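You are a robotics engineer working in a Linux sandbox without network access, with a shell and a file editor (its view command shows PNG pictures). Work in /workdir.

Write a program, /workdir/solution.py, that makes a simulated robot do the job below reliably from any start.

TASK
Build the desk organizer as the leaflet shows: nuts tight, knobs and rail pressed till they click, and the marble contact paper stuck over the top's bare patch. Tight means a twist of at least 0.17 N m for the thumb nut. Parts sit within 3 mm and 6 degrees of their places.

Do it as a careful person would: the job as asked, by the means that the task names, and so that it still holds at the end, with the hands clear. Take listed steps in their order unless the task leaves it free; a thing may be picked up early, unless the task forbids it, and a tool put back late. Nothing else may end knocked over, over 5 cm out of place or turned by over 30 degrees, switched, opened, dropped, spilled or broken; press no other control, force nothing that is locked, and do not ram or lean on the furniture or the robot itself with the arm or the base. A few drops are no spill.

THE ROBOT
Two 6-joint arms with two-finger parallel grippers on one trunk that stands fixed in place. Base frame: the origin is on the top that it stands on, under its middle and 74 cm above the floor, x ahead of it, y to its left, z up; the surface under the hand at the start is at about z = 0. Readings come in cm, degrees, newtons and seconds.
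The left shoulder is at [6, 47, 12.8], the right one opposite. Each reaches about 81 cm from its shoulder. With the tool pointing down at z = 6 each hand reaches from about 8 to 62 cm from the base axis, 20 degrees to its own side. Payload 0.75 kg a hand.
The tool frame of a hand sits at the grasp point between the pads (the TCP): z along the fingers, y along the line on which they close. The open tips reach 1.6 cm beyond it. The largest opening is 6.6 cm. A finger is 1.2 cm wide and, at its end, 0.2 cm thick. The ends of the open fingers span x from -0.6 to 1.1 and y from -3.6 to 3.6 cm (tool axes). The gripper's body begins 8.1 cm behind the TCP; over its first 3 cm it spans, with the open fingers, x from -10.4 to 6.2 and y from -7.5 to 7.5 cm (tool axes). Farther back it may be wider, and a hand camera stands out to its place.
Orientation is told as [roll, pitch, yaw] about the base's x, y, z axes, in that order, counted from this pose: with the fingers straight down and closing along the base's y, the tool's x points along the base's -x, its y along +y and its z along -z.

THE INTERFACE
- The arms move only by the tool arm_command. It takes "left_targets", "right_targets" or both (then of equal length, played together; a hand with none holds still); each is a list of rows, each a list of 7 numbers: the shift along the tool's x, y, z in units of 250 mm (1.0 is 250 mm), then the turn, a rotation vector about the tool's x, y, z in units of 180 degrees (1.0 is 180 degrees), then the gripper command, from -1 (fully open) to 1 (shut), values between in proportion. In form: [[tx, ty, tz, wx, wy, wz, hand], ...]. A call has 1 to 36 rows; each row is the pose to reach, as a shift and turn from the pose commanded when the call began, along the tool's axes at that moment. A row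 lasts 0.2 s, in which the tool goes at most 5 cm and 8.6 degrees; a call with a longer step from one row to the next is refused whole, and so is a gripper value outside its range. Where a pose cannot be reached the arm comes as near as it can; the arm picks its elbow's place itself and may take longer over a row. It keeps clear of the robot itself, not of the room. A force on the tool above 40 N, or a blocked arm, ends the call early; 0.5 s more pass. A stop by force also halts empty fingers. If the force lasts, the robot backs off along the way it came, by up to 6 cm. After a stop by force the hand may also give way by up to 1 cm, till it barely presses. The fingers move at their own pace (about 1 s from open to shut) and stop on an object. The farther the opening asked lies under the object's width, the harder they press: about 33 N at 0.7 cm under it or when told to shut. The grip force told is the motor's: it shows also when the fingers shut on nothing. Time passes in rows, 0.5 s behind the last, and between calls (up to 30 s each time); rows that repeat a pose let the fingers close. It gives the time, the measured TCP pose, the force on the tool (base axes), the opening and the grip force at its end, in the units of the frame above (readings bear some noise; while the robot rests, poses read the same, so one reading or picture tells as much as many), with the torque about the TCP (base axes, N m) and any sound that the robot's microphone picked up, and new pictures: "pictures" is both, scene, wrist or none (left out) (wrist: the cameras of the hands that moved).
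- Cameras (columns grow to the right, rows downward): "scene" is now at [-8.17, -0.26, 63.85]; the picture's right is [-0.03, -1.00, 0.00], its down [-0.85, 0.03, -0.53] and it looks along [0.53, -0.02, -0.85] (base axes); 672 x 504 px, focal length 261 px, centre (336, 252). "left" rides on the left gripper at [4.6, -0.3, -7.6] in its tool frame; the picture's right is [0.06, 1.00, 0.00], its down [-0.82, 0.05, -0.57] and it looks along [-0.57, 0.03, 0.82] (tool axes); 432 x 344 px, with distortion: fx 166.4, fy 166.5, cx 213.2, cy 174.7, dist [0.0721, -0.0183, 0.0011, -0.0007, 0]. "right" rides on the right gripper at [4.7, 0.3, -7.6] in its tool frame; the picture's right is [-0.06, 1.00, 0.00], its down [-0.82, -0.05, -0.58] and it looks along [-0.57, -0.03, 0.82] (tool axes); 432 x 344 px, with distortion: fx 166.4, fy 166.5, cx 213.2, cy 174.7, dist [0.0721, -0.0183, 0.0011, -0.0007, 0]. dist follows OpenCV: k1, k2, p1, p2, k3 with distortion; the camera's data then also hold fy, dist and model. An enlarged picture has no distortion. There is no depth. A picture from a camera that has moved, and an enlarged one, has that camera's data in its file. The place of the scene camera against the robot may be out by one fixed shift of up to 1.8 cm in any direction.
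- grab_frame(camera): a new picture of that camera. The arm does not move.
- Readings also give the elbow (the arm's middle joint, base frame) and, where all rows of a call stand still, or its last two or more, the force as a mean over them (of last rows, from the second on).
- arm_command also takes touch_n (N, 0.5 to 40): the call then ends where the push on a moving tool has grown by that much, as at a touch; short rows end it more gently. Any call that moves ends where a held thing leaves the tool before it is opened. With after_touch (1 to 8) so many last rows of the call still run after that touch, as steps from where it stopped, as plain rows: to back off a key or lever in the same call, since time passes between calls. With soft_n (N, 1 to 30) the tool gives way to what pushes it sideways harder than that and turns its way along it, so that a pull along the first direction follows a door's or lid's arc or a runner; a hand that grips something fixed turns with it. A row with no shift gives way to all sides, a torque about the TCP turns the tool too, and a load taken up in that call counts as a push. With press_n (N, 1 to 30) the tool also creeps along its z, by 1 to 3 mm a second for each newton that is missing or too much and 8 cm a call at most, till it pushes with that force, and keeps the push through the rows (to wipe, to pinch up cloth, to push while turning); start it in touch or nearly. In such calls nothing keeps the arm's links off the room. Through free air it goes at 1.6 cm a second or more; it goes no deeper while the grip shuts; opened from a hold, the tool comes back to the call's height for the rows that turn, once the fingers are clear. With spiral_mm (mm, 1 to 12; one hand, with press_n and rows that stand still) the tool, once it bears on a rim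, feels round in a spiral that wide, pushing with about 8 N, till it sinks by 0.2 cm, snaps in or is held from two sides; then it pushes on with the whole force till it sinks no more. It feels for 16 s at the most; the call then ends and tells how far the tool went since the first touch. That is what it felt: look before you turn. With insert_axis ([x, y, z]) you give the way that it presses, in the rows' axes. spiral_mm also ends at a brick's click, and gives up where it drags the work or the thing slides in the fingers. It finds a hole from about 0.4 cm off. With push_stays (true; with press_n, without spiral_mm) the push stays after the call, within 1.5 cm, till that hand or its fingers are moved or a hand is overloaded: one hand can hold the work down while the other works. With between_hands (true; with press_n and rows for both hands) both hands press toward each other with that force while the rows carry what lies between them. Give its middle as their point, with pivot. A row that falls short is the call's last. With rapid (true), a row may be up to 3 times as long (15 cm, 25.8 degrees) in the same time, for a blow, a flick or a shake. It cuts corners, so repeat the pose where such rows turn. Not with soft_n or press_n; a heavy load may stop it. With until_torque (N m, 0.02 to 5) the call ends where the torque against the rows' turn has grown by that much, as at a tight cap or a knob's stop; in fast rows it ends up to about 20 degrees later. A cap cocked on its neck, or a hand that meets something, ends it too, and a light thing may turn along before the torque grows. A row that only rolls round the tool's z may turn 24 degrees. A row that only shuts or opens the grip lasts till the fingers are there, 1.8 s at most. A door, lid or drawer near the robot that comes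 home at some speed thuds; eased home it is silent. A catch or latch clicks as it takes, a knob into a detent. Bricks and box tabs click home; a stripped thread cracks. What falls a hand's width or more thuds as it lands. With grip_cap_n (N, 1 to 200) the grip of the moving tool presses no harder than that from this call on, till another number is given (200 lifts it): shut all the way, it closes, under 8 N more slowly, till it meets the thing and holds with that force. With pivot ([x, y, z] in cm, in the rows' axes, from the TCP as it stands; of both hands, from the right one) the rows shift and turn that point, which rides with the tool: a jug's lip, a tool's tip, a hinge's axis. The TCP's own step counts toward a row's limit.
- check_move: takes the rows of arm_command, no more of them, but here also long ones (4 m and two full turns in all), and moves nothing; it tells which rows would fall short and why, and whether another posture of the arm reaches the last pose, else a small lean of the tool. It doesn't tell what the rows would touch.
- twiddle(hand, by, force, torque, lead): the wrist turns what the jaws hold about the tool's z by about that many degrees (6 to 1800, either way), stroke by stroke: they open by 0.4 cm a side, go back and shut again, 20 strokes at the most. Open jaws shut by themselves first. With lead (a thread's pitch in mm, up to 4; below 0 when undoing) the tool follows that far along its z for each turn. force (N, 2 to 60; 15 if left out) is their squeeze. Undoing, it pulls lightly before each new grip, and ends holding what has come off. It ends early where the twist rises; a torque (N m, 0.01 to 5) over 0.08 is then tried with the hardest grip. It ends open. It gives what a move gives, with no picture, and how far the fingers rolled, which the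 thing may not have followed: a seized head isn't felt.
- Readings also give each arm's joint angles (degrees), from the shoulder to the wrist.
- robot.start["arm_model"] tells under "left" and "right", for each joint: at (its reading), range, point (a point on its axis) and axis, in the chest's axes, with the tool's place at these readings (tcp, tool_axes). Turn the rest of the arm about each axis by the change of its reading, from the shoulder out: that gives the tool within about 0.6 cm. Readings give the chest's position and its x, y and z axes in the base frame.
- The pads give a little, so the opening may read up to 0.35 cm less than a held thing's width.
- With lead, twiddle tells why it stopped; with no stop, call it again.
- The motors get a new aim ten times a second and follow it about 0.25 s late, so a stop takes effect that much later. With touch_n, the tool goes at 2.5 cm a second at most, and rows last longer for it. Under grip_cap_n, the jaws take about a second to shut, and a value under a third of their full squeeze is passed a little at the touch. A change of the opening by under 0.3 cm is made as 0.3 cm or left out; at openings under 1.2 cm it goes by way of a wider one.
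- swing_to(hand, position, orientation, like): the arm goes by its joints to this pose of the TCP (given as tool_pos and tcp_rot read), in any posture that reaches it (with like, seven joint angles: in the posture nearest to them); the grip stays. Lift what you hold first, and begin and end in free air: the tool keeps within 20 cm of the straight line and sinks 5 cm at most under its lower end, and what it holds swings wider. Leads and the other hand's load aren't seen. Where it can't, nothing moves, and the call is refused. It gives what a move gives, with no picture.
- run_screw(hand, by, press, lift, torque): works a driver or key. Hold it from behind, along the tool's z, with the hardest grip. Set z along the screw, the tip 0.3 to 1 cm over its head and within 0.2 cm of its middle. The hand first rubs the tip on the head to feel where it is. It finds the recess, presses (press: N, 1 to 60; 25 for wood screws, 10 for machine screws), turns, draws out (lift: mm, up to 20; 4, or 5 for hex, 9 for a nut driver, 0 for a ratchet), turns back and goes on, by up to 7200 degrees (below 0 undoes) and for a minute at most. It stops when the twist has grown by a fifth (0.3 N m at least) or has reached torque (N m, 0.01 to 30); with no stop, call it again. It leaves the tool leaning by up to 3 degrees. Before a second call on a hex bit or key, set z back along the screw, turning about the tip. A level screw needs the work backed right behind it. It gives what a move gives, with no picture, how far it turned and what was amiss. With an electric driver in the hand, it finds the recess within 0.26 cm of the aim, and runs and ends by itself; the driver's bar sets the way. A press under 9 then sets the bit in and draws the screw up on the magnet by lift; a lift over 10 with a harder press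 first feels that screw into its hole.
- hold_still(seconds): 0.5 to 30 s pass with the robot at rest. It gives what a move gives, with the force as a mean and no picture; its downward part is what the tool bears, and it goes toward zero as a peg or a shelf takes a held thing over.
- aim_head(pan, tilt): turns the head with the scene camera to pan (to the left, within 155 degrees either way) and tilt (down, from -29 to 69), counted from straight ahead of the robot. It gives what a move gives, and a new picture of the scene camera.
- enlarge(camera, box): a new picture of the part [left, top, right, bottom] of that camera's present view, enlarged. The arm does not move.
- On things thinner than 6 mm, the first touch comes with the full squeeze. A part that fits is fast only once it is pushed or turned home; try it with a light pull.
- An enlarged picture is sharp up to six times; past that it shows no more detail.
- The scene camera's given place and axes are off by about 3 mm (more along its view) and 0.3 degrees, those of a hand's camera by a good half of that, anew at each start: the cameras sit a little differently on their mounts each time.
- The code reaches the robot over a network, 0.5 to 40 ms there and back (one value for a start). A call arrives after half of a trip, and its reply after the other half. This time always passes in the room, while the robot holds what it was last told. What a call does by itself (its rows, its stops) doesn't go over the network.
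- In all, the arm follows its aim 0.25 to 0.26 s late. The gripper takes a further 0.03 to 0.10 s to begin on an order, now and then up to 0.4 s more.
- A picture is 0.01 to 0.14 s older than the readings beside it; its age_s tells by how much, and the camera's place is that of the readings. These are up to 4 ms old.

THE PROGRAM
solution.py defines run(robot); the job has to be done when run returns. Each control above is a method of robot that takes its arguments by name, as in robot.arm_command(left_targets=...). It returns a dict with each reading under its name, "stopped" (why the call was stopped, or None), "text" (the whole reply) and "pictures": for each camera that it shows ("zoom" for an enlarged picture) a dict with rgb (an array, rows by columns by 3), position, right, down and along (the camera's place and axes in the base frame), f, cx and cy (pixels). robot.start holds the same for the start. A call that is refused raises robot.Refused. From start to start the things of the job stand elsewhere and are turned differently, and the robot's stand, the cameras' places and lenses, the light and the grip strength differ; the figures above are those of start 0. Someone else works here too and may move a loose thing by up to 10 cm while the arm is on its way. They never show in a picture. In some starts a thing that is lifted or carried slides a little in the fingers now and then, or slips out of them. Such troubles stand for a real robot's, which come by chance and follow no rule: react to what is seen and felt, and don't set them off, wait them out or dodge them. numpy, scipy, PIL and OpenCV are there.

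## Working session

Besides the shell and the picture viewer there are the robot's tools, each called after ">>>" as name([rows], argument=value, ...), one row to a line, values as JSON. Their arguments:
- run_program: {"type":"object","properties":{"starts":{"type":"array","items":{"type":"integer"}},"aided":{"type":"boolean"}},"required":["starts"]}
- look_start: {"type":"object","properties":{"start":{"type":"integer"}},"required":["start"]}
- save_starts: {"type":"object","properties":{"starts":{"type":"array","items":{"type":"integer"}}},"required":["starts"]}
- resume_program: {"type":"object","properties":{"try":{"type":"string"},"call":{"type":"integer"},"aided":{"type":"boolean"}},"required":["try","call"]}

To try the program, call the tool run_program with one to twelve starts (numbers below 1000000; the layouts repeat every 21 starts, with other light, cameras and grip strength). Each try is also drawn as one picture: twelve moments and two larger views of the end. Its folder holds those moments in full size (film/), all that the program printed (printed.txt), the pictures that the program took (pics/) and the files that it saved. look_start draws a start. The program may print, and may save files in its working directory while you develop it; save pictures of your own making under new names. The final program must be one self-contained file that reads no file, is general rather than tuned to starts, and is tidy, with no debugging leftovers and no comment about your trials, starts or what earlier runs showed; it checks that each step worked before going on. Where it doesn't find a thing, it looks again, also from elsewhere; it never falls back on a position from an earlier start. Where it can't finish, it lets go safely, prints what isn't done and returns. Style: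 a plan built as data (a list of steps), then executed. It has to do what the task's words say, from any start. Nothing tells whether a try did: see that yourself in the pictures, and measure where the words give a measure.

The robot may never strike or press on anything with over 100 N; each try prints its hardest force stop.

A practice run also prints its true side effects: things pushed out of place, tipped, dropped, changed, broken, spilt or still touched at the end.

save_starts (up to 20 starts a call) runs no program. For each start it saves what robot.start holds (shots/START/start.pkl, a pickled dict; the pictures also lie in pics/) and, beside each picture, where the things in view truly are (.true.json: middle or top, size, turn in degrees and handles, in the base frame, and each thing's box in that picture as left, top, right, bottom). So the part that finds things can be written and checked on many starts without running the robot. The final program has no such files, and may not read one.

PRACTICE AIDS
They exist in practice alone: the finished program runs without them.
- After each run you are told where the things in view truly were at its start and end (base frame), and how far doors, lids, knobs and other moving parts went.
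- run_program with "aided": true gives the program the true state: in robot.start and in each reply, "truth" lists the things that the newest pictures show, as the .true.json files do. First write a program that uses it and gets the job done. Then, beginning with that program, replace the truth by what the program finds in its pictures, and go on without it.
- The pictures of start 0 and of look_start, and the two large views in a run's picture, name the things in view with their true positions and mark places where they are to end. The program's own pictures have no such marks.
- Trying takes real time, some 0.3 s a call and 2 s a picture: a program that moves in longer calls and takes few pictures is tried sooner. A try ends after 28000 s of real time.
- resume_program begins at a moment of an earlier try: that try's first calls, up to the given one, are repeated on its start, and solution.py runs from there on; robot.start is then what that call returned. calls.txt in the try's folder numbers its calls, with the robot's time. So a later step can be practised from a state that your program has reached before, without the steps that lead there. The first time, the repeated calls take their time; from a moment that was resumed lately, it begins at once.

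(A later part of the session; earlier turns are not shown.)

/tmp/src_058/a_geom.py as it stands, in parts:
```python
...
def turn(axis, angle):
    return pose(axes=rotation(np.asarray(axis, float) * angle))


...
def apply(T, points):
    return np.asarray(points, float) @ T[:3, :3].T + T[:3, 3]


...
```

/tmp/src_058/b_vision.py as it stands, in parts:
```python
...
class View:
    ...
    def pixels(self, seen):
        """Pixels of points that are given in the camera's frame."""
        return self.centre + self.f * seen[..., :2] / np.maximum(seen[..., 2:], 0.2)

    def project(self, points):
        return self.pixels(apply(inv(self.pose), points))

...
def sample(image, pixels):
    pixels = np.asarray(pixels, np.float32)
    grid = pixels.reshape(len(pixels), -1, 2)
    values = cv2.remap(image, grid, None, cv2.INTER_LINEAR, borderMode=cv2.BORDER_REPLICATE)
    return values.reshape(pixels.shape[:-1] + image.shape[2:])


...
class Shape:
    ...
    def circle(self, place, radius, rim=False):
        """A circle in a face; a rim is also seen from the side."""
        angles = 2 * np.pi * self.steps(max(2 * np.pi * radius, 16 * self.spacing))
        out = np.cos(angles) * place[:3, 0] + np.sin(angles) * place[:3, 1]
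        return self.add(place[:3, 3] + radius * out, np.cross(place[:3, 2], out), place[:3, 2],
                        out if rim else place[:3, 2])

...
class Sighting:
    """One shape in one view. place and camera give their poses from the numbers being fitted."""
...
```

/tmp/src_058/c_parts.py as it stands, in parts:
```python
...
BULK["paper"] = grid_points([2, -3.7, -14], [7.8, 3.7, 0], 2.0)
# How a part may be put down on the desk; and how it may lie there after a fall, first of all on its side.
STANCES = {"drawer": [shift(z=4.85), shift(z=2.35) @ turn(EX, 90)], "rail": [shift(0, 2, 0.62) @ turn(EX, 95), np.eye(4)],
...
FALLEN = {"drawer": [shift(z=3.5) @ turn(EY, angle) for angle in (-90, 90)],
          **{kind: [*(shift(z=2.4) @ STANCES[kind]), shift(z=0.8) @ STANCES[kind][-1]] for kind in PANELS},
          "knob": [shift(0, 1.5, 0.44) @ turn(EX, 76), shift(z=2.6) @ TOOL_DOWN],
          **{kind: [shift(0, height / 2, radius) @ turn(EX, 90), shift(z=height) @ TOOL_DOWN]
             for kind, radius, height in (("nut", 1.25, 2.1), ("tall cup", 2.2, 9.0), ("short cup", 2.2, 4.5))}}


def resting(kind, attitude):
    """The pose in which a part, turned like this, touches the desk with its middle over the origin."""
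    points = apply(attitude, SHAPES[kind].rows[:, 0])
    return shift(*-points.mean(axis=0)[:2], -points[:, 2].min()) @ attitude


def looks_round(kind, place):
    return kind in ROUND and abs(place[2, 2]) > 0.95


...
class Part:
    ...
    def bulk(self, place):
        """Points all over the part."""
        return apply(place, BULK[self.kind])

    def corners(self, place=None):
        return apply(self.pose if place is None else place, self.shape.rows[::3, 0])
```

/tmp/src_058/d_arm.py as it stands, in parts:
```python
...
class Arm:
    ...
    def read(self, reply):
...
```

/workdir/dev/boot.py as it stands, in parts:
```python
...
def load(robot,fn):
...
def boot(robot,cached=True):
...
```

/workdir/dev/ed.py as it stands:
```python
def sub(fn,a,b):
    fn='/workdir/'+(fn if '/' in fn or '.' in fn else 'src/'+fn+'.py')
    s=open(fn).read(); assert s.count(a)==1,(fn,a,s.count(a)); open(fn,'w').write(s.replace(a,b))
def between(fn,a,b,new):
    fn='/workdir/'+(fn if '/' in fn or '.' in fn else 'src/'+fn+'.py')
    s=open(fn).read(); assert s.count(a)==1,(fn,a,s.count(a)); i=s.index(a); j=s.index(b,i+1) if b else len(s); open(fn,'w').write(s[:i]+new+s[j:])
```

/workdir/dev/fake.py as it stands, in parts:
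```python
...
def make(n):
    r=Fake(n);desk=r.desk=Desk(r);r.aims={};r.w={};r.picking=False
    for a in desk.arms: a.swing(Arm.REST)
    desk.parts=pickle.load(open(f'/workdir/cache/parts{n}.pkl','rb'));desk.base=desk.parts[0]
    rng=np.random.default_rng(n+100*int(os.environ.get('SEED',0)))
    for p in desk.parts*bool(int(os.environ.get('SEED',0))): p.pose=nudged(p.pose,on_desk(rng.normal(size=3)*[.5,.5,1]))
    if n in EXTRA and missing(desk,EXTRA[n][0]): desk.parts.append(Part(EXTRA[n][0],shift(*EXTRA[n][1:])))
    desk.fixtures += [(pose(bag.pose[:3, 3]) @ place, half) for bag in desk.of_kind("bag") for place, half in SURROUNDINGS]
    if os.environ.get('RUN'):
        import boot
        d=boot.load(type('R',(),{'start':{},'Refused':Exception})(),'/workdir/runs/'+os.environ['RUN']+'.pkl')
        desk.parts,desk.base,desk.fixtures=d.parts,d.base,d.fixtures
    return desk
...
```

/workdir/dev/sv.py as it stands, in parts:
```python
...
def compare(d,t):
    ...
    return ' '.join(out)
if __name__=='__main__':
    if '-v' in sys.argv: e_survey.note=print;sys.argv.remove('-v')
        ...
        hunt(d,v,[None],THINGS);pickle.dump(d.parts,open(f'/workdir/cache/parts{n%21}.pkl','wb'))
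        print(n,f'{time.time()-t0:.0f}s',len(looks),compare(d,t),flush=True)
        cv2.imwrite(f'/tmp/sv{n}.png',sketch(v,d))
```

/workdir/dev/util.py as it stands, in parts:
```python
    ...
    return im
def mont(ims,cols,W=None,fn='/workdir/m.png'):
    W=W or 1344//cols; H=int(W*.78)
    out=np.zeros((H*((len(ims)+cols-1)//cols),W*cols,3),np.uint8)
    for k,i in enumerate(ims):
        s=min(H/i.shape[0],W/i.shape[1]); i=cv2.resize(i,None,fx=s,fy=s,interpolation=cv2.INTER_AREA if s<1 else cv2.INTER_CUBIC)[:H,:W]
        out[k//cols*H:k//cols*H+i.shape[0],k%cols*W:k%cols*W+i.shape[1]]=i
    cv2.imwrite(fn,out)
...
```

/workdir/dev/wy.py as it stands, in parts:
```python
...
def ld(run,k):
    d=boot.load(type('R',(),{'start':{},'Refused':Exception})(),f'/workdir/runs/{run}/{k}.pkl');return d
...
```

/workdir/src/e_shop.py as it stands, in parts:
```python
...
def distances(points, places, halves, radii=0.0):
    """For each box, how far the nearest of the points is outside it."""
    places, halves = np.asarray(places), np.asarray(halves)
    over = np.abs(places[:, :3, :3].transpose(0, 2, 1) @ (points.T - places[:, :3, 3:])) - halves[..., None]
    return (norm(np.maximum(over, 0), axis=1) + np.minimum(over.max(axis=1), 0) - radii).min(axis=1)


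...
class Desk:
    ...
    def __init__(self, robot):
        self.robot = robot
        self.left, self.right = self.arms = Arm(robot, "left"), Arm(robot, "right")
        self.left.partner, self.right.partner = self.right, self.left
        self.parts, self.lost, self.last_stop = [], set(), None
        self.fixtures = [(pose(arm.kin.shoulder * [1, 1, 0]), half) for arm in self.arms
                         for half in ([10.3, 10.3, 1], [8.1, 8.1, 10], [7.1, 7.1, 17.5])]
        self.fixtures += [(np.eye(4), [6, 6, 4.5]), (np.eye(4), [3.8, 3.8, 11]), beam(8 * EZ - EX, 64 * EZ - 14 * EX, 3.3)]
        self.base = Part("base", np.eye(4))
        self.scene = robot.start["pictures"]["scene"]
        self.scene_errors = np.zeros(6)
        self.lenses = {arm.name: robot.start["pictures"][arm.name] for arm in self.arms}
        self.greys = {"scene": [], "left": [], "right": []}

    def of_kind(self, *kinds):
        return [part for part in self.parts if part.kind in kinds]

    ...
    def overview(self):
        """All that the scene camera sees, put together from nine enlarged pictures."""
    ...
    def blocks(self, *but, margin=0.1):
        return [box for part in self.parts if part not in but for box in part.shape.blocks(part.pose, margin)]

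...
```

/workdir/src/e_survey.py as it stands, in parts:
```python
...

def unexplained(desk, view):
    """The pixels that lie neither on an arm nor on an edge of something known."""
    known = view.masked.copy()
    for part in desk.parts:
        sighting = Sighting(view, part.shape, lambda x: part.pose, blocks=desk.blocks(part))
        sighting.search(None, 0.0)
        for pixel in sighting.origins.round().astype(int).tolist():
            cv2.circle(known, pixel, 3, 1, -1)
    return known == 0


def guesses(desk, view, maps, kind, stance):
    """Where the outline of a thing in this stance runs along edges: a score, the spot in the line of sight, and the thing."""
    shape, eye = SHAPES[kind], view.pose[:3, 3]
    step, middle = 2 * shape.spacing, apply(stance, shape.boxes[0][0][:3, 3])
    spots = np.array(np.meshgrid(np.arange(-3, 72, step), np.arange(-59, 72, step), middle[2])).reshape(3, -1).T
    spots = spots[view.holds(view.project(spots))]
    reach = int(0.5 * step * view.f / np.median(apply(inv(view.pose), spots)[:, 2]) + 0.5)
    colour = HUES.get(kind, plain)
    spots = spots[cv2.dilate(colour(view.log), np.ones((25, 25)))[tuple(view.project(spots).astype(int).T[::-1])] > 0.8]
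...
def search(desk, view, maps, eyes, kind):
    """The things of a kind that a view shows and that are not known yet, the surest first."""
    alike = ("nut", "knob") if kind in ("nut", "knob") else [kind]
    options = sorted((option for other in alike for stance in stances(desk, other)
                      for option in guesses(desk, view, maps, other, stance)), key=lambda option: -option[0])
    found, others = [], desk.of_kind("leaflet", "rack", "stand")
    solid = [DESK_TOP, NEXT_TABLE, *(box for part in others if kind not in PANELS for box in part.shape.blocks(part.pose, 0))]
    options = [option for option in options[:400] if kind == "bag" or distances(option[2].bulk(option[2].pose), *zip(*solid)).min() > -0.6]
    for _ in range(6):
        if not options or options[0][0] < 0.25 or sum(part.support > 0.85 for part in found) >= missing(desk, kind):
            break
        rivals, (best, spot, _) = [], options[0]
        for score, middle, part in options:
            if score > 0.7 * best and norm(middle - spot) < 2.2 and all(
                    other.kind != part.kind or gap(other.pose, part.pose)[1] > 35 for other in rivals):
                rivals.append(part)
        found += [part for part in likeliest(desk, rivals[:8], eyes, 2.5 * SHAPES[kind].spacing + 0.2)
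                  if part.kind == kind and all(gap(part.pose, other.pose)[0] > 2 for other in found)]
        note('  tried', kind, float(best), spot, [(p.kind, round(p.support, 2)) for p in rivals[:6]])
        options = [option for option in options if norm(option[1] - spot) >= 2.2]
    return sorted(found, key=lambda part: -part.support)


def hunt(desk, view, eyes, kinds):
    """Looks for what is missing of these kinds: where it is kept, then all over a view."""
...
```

```bash
cd /workdir/dev; cat > /tmp/e.py <<'EOF'
from ed import *
s=open('/workdir/src/c_parts.py').read()
i=s.index('def resting');j=s.index('def looks_round')
fn=s[i:j];s=s[:i]+s[j:]
s=s.replace('# How a part may be put down on the desk;','\n\n'+fn+'# How a part may be put down on the desk;')
s=s.replace('''("short cup", 2.2, 4.5))}}
''','''("short cup", 2.2, 4.5))}}
FALLEN["nut"].append(resting("nut", turn(EX, 67)))
''')
open('/workdir/src/c_parts.py','w').write(s)
EOF
python3 - < /tmp/e.py
cat > sv2.py <<'EOF'
# offline survey on the overview pictures of earlier runs
import sys,json,glob;A=sys.argv[1:];sys.argv=sys.argv[:1]
from sv import *
from wy import ld
def pic(run,n):
    j=json.load(open(f'/workdir/runs/{run}/pics/{n:03d}_zoom.json'));j['rgb']=cv2.imread(f'/workdir/runs/{run}/pics/{n:03d}_zoom.png')[...,::-1].copy();return {'pictures':{'zoom':j}}
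def replay(d,run,first):
    it=itertools.count(first);d.robot=type('R',(),{'enlarge':lambda s,**k:pic(run,next(it))})();return d.overview()
if __name__=='__main__':
  if '-v' in A: e_survey.note=print;A.remove('-v')
  for run in A:
    d=ld(run,'s1');n=int(run.split('start')[1])%21
    t=json.load(open(glob.glob(f'/workdir/shots/{n}/pics/*scene*.true.json')[0]))['things']
    d.parts=[d.base];d.fixtures=d.fixtures[:-3];v=replay(d,run,4);d.look=lambda *a,**k:v
    t0=time.time();hunt(d,v,[None],THINGS)
    print(run,f'{time.time()-t0:.0f}s',compare(d,t),flush=True)
EOF
cat ../runs/058_start79/pics/004_zoom.json | head -c 400; echo; python3 sv2.py -v 058_start79 2>&1 | cut -c1-170 | tail -32
```

```text
{"position": [-7.76, -0.01, 64.28], "right": [-0.0012, -1.0, 0.0], "down": [-0.82, 0.001, -0.5723], "along": [0.5723, -0.0007, -0.82], "f": 932.2, "cx": 1008.0, "cy": 756.0, "age_s": 0.032}
  tried stand 0.6314379084967321 [31.648 30.48   2.   ] [('stand', 0.0), ('stand', 0.0)]
  tried stand 0.6089542483660131 [34.697 31.496  2.   ] [('stand', 0.0), ('stand', 0.0)]
  tried stand 0.6086928104575163 [52.993 -3.063  2.   ] [('stand', 0.0)]
  tried stand 0.6056209150326798 [44.861  6.085  2.   ] [('stand', 0.0), ('stand', 0.0), ('stand', 0.0)]
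  tried stand 0.5959477124183007 [67.224 23.364  2.   ] [('stand', 0.0)]
  tried short cup 0.6854248366013072 [11.48  -8.036  2.   ] [('short cup', 0.0)]
  tried short cup 0.4169281045751634 [ 22.324 -58.641   2.   ] [('short cup', 0.0)]
  tried tall cup 0.9156862745098039 [  0.977 -13.376   2.   ] [('tall cup', 0.0)]
  tried tall cup 0.745686274509804 [10.357 -7.748  2.   ] [('tall cup', 0.0)]
  tried tall cup 0.5803267973856209 [55.38  -2.746  2.   ] [('tall cup', 0.0)]
  tried tall cup 0.57 [54.754 19.14   2.   ] [('tall cup', 0.0)]
  tried tall cup 0.566797385620915 [66.01  8.51  2.  ] [('tall cup', 0.0)]
  tried tall cup 0.563202614379085 [51.628  7.884  2.   ] [('tall cup', 0.0)]
  tried rail 0.8239215686274509 [39.709 12.085  2.   ] [('rail', 0.0), ('rail', 0.0), ('rail', 0.0)]
  tried rail 0.5819607843137256 [33.374 37.427  2.   ] [('rail', 0.0), ('rail', 0.0), ('rail', 0.0)]
  tried rail 0.5290849673202614 [44.065 39.01   2.   ] [('rail', 0.0), ('rail', 0.0), ('rail', 0.0), ('rail', 0.0)]
  tried rail 0.5275816993464052 [37.497 40.28   2.   ] [('rail', 0.0), ('rail', 0.0), ('rail', 0.0), ('rail', 0.0), ('rail', 0.0)]
  tried rail 0.5160130718954249 [40.897 48.513  2.   ] [('rail', 0.0), ('rail', 0.0)]
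  tried rail 0.5035294117647059 [33.991  3.614  2.   ] [('rail', 0.0)]
  tried nut 0.9313071895424836 [ 43.408 -30.678   2.   ] [('nut', 0.0)]
  tried nut 0.8774509803921569 [ 18.837 -44.888   2.   ] [('nut', 0.0)]
  tried nut 0.8625490196078431 [ 18.217 -20.532   2.   ] [('knob', 0.0)]
  tried nut 0.7107843137254902 [ 35.015 -26.21    2.   ] [('knob', 0.0)]
  tried nut 0.6065359477124183 [70.504 21.108  2.   ] [('knob', 0.0), ('nut', 0.0)]
  tried nut 0.45986928104575164 [38.671 25.273  2.   ] [('nut', 0.0)]
  tried knob 0.9313071895424836 [ 43.408 -30.678   2.   ] [('nut', 0.0)]
  tried knob 0.8774509803921569 [ 18.837 -44.888   2.   ] [('nut', 0.0)]
  tried knob 0.8625490196078431 [ 18.217 -20.532   2.   ] [('knob', 0.0)]
  tried knob 0.7107843137254902 [ 35.015 -26.21    2.   ] [('knob', 0.0)]
  tried knob 0.6065359477124183 [70.504 21.108  2.   ] [('knob', 0.0), ('nut', 0.0)]
  tried knob 0.45986928104575164 [38.671 25.273  2.   ] [('nut', 0.0)]
058_start79 63s MISSING:leaflet(0/0) MISSING:rack(0/1) MISSING:upright(0/3) MISSING:back(0/1) MISSING:top(0/1) MISSING:bag(0/0) MISSING:block(0/0) MISSING:drawer(0/2) MIS
```

```bash
cd /workdir/dev; python3 - <<'EOF'
s=open('sv2.py').read()
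s=s.replace("from wy import ld\n","import boot\ndef ld(run,k): return boot.load(type('R',(),{'start':{},'Refused':Exception})(),f'/workdir/runs/{run}/{k}.pkl')\n")
open('sv2.py','w').write(s)
EOF
cd /tmp; (python3 /workdir/dev/sv2.py -v 058_start79 > /tmp/o1 2>&1 & python3 /workdir/dev/sv2.py -v 058_start70 055_start33 > /tmp/o2 2>&1; wait); cat /tmp/o1 /tmp/o2 | grep "stand\|block\|start\|rail" | sed 's/\(0\.[0-9][0-9]\)[0-9]*/\1/g' | cut -c1-190
```

```text
  tried block 0.69 [34.635  1.784  2.   ] [('block', 0.98), ('block', 0.93)]
  tried stand 0.60 [52.993 -3.063  2.   ] [('stand', 0.65), ('stand', 0.64), ('stand', 0.7)]
  tried stand 0.59 [45.878  6.085  2.   ] [('stand', 0.72), ('stand', 0.76)]
  tried stand 0.59 [51.977 -7.129  2.   ] [('stand', 0.71), ('stand', 0.74), ('stand', 0.66)]
  tried stand 0.59 [67.224 23.364  2.   ] [('stand', 0.63)]
  tried stand 0.59 [51.977 17.266  2.   ] [('stand', 0.68), ('stand', 0.74)]
  tried stand 0.58 [34.697  3.035  2.   ] [('stand', 0.6), ('stand', 0.58)]
  tried rail 0.80 [39.709 12.085  2.   ] [('rail', 0.96), ('rail', 0.95)]
058_start79 65s MISSING:leaflet(0/0) stand:0.76!!(40.1,163)@43,6 paper:0.84!!(41.8,168)@45,6 rail:0.96z-0.0
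  tried block 0.75 [40.13 -2.938  2.   ] [('block', 0.99), ('block', 0.98)]
  tried stand 0.64 [56.047  9.139  2.   ] [('stand', 0.59), ('stand', 0.63), ('stand', 0.69)]
  tried stand 0.64 [ 58.08  -11.189   2.   ] [('stand', 0.68), ('stand', 0.81)]
  tried stand 0.62 [ 54.014 -14.238   2.   ] [('stand', 0.72), ('stand', 0.68)]
  tried stand 0.62 [ 50.96 -14.238   2.   ] [('stand', 0.79), ('stand', 0.72)]
  tried stand 0.61 [49.949 -4.074  2.   ] [('stand', 0.8)]
  tried stand 0.61 [ 58.08  -16.271   2.   ] [('stand', 0.77)]
  tried rail 0.90 [ 12.384 -14.844   2.   ] [('rail', 0.99), ('rail', 0.99)]
058_start70 61s MISSING:leaflet(0/0) drawer:0.94!!(0.1,-179)@32,-53 stand:0.81!!(37.9,-166)@57,-11 paper:0.82!!(40.5,-165)@59,-11 rail:0.99z-0.0 MISSING:nut(1/1)
  tried block 0.71 [47.225  1.775  2.   ] [('block', 0.98), ('block', 0.89)]
  tried stand 0.62 [ 40.78 -27.447   2.   ] [('stand', 0.85), ('stand', 0.73)]
055_start33 27s MISSING:leaflet(0/0) rail:0.99z1.1 MISSING:knob(1/2)
```

```bash
cd /workdir/dev; cat > /tmp/e.py <<'EOF'
from ed import *
sub('e_survey','''    options = [option for option in options[:400] if kind == "bag" or distances(option[2].bulk(option[2].pose), *zip(*solid)).min() > -0.6]
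''','''    options = [(score, spot, part) for score, spot, part in options[:1500]
               if kind in ("leaflet", "bag") or distances(part.bulk(part.pose), *zip(*solid)).min() > -0.6]
''')
EOF
python3 - < /tmp/e.py
cd /tmp; (timeout 570 python3 /workdir/dev/sv2.py -v 058_start{79,65,66,68,69,73,74,75,76,77,82} > /tmp/o1 2>&1 & timeout 570 python3 /workdir/dev/sv2.py -v 058_start70 055_start{33,16,31} 056_start{58,50,59,43,48,53,60} > /tmp/o2 2>&1; wait); cat /tmp/o1 /tmp/o2 | sed 's/\(0\.[0-9][0-9]\)[0-9]*/\1/g;s/  */ /g' | awk '/tried stand/{n++; if(n<=3) s=s" "$3"/"$NF"@"$4$5} /_start/{print $0" ||"s; s="";n=0}' | cut -c1-220
```

```text
058_start79 47s stand:0.82!!(30.0,-11)@40,-3 paper:0.86!!(31.0,-12)@38,-3 rail:0.96z-0.0 || 0.59/0.78)]@[44.86113.2 0.58/0.58)]@[34.6973.035 0.58/0.77)]@[44.8614.052
058_start65 44s rail:0.97!!(1.9,-0)@41,12z0.6 || 0.64/0.66)]@[35.688
058_start66 24s rail:0.97z1.1 || 0.70/0.59)]@[29.576
058_start68 37s rail:0.95!!(2.0,1)@52,-13z0.6 || 0.66/0.65)]@[43.82
058_start69 37s rail:0.95z0.0 || 0.63/0.58)]@[55.8.152 0.63/0.73)]@[38.738
058_start73 39s rail:0.94!!(2.1,0)@44,13z0.6 || 0.72/0.87)]@[41.767
058_start74 49s rail:0.98!!(2.2,0)@38,11z0.6 || 0.64/0.71)]@[40.79
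058_start75 25s rail:0.98z1.1 MISSING:knob(1/2) || 0.73/0.66)]@[40.76
058_start76 46s rail:0.99z-0.0 || 0.69/0.51)]@[41.794
058_start77 50s rail:0.97z-0.0 || 0.67/0.77)]@[41.801
058_start82 42s rail:0.96z-0.0 || 0.72/0.72)]@[41.785
058_start70 46s drawer:0.94!!(0.1,-179)@32,-53 rail:0.99z-0.0 MISSING:nut(1/1) || 0.62/0.79)]@[50.96 0.61/0.8)]@[49.949-4.074 0.60/0.89)]@[27.588
055_start33 20s rail:0.99z1.1 MISSING:knob(1/2) || 0.62/0.73)]@[40.78
055_start16 46s rail:0.97z-0.0 || 0.61/0.68)]@[44.85113.192 0.60/0.46)]@[27.572 0.58/0.5)]@[44.8514.044
055_start31 44s rail:0.94!!(2.1,0)@44,13z0.6 || 0.65/0.89)]@[41.784
056_start58 42s rail:0.98z-0.0 || 0.61/0.7)]@[44.85113.238 0.61/0.65)]@[33.672.056 0.59/0.64)]@[27.57
056_start50 43s rail:0.98z-0.0 || 0.63/0.57)]@[32.675 0.61/0.58)]@[54.01616.27 0.57/0.63)]@[55.032-3.038
056_start59 48s rail:0.95z0.0 || 0.63/0.73)]@[43.838
056_start43 45s rail:0.98z-0.0 || 0.69/0.63)]@[39.742
056_start48 45s rail:0.98z0.0 || 0.70/0.87)]@[39.749
056_start53 43s rail:0.98!!(2.2,0)@37,11z0.6 || 0.70/0.66)]@[40.76
056_start60 41s rail:0.99z-0.0 || 0.65/0.69)]@[37.731
```

```bash
cd /workdir/dev; cat > /tmp/e.py <<'EOF'
from ed import *
between('e_survey','def unexplained','def guesses','''def unexplained(desk, view):
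    """How much each pixel tells of things not yet found: nothing on an arm or a known edge, and little on the leaflet's print."""
    weights = np.ones(view.masked.shape, np.float32)
    for leaflet in desk.of_kind("leaflet"):
        seen = apply(inv(view.pose), leaflet.corners())
        if seen[:, 2].min() > 1:
            cv2.fillConvexPoly(weights, cv2.convexHull(view.pixels(seen).astype(np.int32)), 0.6)
    for part in desk.parts:
        sighting = Sighting(view, part.shape, lambda x: part.pose, blocks=desk.blocks(part))
        sighting.search(None, 0.0)
        for pixel in sighting.origins.round().astype(int).tolist():
            cv2.circle(weights, pixel, 3, 0, -1)
    return weights * (view.masked == 0)


''')
sub('e_survey','desk.of_kind("leaflet", "rack", "stand")','desk.of_kind("leaflet", "rack", "stand", *["base", "block"] * (kind in FURNITURE))')
EOF
python3 - < /tmp/e.py
cd /tmp; (timeout 570 python3 /workdir/dev/sv2.py -v 058_start{79,69,74,73,82} > /tmp/o1 2>&1 & timeout 570 python3 /workdir/dev/sv2.py -v 058_start70 055_start16 056_start{58,50,53} > /tmp/o2 2>&1; wait); cat /tmp/o1 /tmp/o2 | sed 's/\(0\.[0-9][0-9]\)[0-9]*/\1/g;s/  */ /g' | grep "tried stand\|tried block\|tried rack\|tried tall\|_start" | cut -c1-110
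```

```text
 tried rack 0.64 [33.622 34.142 2. ] [('rack', 0.95), ('rack', 0.86), ('rack', 0.79)]
 tried block 0.69 [34.635 1.784 2. ] [('block', 0.98), ('block', 0.93)]
 tried stand 0.58 [34.697 3.035 2. ] [('stand', 0.6), ('stand', 0.58), ('stand', 0.59)]
 tried stand 0.56 [ 28.598 -31.524 2. ] [('stand', 0.78), ('stand', 0.62)]
 tried stand 0.55 [31.648 29.463 2. ] [('stand', 0.63), ('stand', 0.61)]
 tried stand 0.51 [30.63 37.595 2. ] [('stand', 0.58), ('stand', 0.39)]
 tried stand 0.50 [38.763 14.216 2. ] [('stand', 0.85), ('stand', 0.75)]
 tried stand 0.49 [44.861 4.052 2. ] [('stand', 0.77), ('stand', 0.82)]
 tried tall cup 0.91 [ 0.97 -13.376 2. ] [('tall cup', 0.98)]
058_start79 51s stand:0.85!!(46.5,-12)@39,14 paper:0.89!!(46.9,-12)@37,14 MISSING:rail(0/1)
 tried rack 0.68 [32.459 25.829 2. ] [('rack', 0.92), ('rack', 0.74)]
 tried block 0.76 [44.88 -2.97 2. ] [('block', 0.99), ('block', 0.89)]
 tried stand 0.63 [ 38.738 -32.503 2. ] [('stand', 0.86), ('stand', 0.73)]
 tried tall cup 0.67 [ 24.678 -48.919 2. ] [('tall cup', 0.92)]
058_start69 42s rail:0.95z0.0
 tried rack 0.62 [40.72 30.58 2. ] [('rack', 0.93), ('rack', 0.82)]
 tried block 0.74 [47.215 4.127 2. ] [('block', 0.99), ('block', 0.91)]
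 tried stand 0.64 [ 40.79 -29.473 2. ] [('stand', 0.89), ('stand', 0.71)]
 tried tall cup 0.90 [ 60.99 -20.83 2. ] [('tall cup', 0.97)]
058_start74 47s rail:0.98!!(2.2,0)@38,11z0.6
 tried rack 0.76 [31.292 34.138 2. ] [('rack', 0.94), ('rack', 0.58)]
 tried block 0.78 [48.045 8.852 2. ] [('block', 0.99), ('block', 0.86)]
 tried stand 0.72 [ 41.767 -25.419 2. ] [('stand', 0.87)]
 tried tall cup 0.63 [ 20.87 -23.99 2. ] [('tall cup', 0.89)]
058_start73 42s rail:0.94!!(2.1,0)@44,13z0.6
 tried rack 0.74 [37.196 29.376 2. ] [('rack', 0.93), ('rack', 0.56)]
 tried block 0.66 [45.667 1.745 2. ] [('block', 0.91), ('block', 0.72)]
 tried stand 0.72 [ 41.785 -27.424 2. ] [('stand', 0.87), ('stand', 0.72)]
 tried tall cup 0.87 [ 56.562 -34.548 2. ] [('tall cup', 0.98)]
058_start82 41s rail:0.96z-0.0
 tried rack 0.65 [20.59 27.037 2. ] [('rack', 0.95), ('rack', 0.82)]
 tried block 0.75 [40.13 -2.938 2. ] [('block', 0.99), ('block', 0.98)]
 tried stand 0.60 [ 27.588 -35.582 2. ] [('stand', 0.89)]
 tried tall cup 0.91 [ 51.64 -43.995 2. ] [('tall cup', 0.98)]
058_start70 50s drawer:0.94!!(0.1,-179)@32,-53 rail:0.99z-0.0 MISSING:nut(1/1)
 tried rack 0.69 [33.63 34.15 2. ] [('rack', 0.95), ('rack', 0.8)]
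 tried block 0.77 [34.645 1.792 2. ] [('block', 0.98), ('block', 0.87)]
 tried stand 0.60 [ 27.572 -31.53 2. ] [('stand', 0.76), ('stand', 0.46)]
 tried stand 0.51 [18.425 -2.054 2. ] [('stand', 0.52), ('stand', 0.46), ('stand', 0.46)]
 tried stand 0.50 [44.851 -4.087 2. ] [('stand', 0.53)]
 tried stand 0.49 [38.753 14.208 2. ] [('stand', 0.6)]
 tried stand 0.49 [43.835 15.224 2. ] [('stand', 0.65), ('stand', 0.43)]
 tried stand 0.49 [23.507 -5.103 2. ] [('stand', 0.62)]
 tried tall cup 0.87 [ 0.95 -13.393 2. ] [('tall cup', 0.96)]
055_start16 44s rail:0.97z-0.0
 tried rack 0.70 [32.448 34.109 2. ] [('rack', 0.95), ('rack', 0.81)]
 tried block 0.76 [34.646 1.744 2. ] [('block', 0.98), ('block', 0.87)]
 tried stand 0.61 [33.67 2.056 2. ] [('stand', 0.65), ('stand', 0.58)]
 tried stand 0.59 [ 27.57 -31.49 2. ] [('stand', 0.79), ('stand', 0.64)]
 tried stand 0.54 [30.62 35.602 2. ] [('stand', 0.4), ('stand', 0.4)]
 tried stand 0.52 [18.422 -2.01 2. ] [('stand', 0.63), ('stand', 0.6)]
 tried stand 0.50 [17.405 -6.076 2. ] [('stand', 0.58)]
 tried stand 0.49 [44.851 -4.043 2. ] [('stand', 0.65)]
 tried tall cup 0.90 [ 0.94 -13.284 2. ] [('tall cup', 0.98)]
056_start58 44s rail:0.98z-0.0
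 tried rack 0.75 [38.349 32.944 2. ] [('rack', 0.93), ('rack', 0.62)]
 tried block 0.74 [44.844 0.97 2. ] [('block', 0.98), ('block', 0.87)]
 tried stand 0.63 [ 32.675 -28.444 2. ] [('stand', 0.78), ('stand', 0.57)]
 tried stand 0.50 [ 60.11 -18.282 2. ] [('stand', 0.68), ('stand', 0.68)]
 tried stand 0.48 [53. 16.27 2. ] [('stand', 0.58)]
 tried stand 0.47 [ 29.626 -29.461 2. ] [('stand', 0.6)]
 tried stand 0.46 [35.723 38.628 2. ] [('stand', 0.44), ('stand', 0.4)]
 tried stand 0.45 [55.032 -3.038 2. ] [('stand', 0.55), ('stand', 0.63)]
 tried tall cup 0.90 [ 62.894 -25.18 2. ] [('tall cup', 0.98)]
056_start50 47s rail:0.98z-0.0
 tried rack 0.66 [40.75 31.767 2. ] [('rack', 0.94), ('rack', 0.79)]
 tried block 0.75 [47.248 4.125 2. ] [('block', 0.99), ('block', 0.91)]
 tried stand 0.70 [ 40.76 -29.469 2. ] [('stand', 0.88), ('stand', 0.66)]
 tried tall cup 0.90 [ 60.90 -20.82 2. ] [('tall cup', 0.98)]
056_start53 47s rail:0.98!!(2.2,0)@37,11z0.6
```

```bash
cd /tmp; cat > /tmp/s1.py <<'EOF'
import sys;sys.path.insert(0,'/workdir/dev')
from sv2 import *
ims=[]
for f in sorted(glob.glob('/workdir/runs/05[568]_*/s1.pkl')):
    run=f.split('/')[3];d=ld(run,'s1');v=replay(d,run,4);T=d.of_kind('stand')[0].pose
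    b=lambda y,z:np.median(sample(v.log,v.project(apply(T,[(x,y,z) for x in range(-6,7,2)]))).mean(axis=1))
    print(run[-5:],*(f'{b(-1.75,6)-b(*p):.2f}' for p in ((-2.8,1),(2.4,6),(-4.5,0))),f'{b(-1.75,6):.1f}',end=' | ')
    u,w=v.project(apply(T,[0,0,3])).astype(int);ims.append(cv2.resize(v.rgb[w-130:w+130,u-180:u+180,::-1],(216,156)))
cv2.imwrite('/workdir/m.png',np.vstack([np.hstack(ims[k:k+6]) for k in range(0,36,6)]))
EOF
python3 /tmp/s1.py
```

```text
art16 -0.02 0.58 1.26 5.4 | art18 1.63 0.73 0.67 4.9 | tart2 2.08 0.66 1.24 5.2 | art27 1.55 0.75 0.70 4.9 | art28 2.05 0.57 1.38 5.6 | tart3 1.85 0.92 1.00 5.1 | art31 2.06 0.44 1.39 5.5 | art33 1.83 0.60 1.04 5.2 | art34 1.51 0.79 0.66 4.8 | art35 1.28 0.75 0.57 4.8 | art40 1.97 0.50 1.09 5.3 | tart5 1.63 0.96 0.73 5.2 | art42 1.66 0.95 0.87 5.3 | art43 2.14 0.53 1.34 5.4 | art46 2.01 0.52 1.34 5.6 | art48 2.07 0.56 1.33 5.5 | art50 -0.04 0.56 1.15 5.5 | art51 2.17 0.68 1.34 5.5 | art53 1.96 0.47 1.14 5.5 | art55 1.99 0.59 1.10 5.3 | art57 1.96 0.55 1.01 5.0 | art58 -0.03 1.14 1.36 5.4 | art59 1.65 0.84 0.76 4.8 | art60 2.06 0.65 1.27 5.4 | art65 1.47 0.89 0.65 5.0 | art66 1.60 1.06 1.08 5.2 | art68 1.93 0.52 1.17 5.4 | art69 1.98 0.54 1.33 5.5 | art70 1.93 0.72 0.97 5.1 | art73 1.87 0.46 1.14 5.6 | art74 1.88 0.70 0.97 4.8 | art75 1.50 0.79 0.63 4.8 | art76 1.93 0.94 1.23 5.3 | art77 1.77 0.58 1.07 5.3 | art79 -0.06 0.84 0.86 5.1 | art82 1.76 0.47 1.09 5.6 | 
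```

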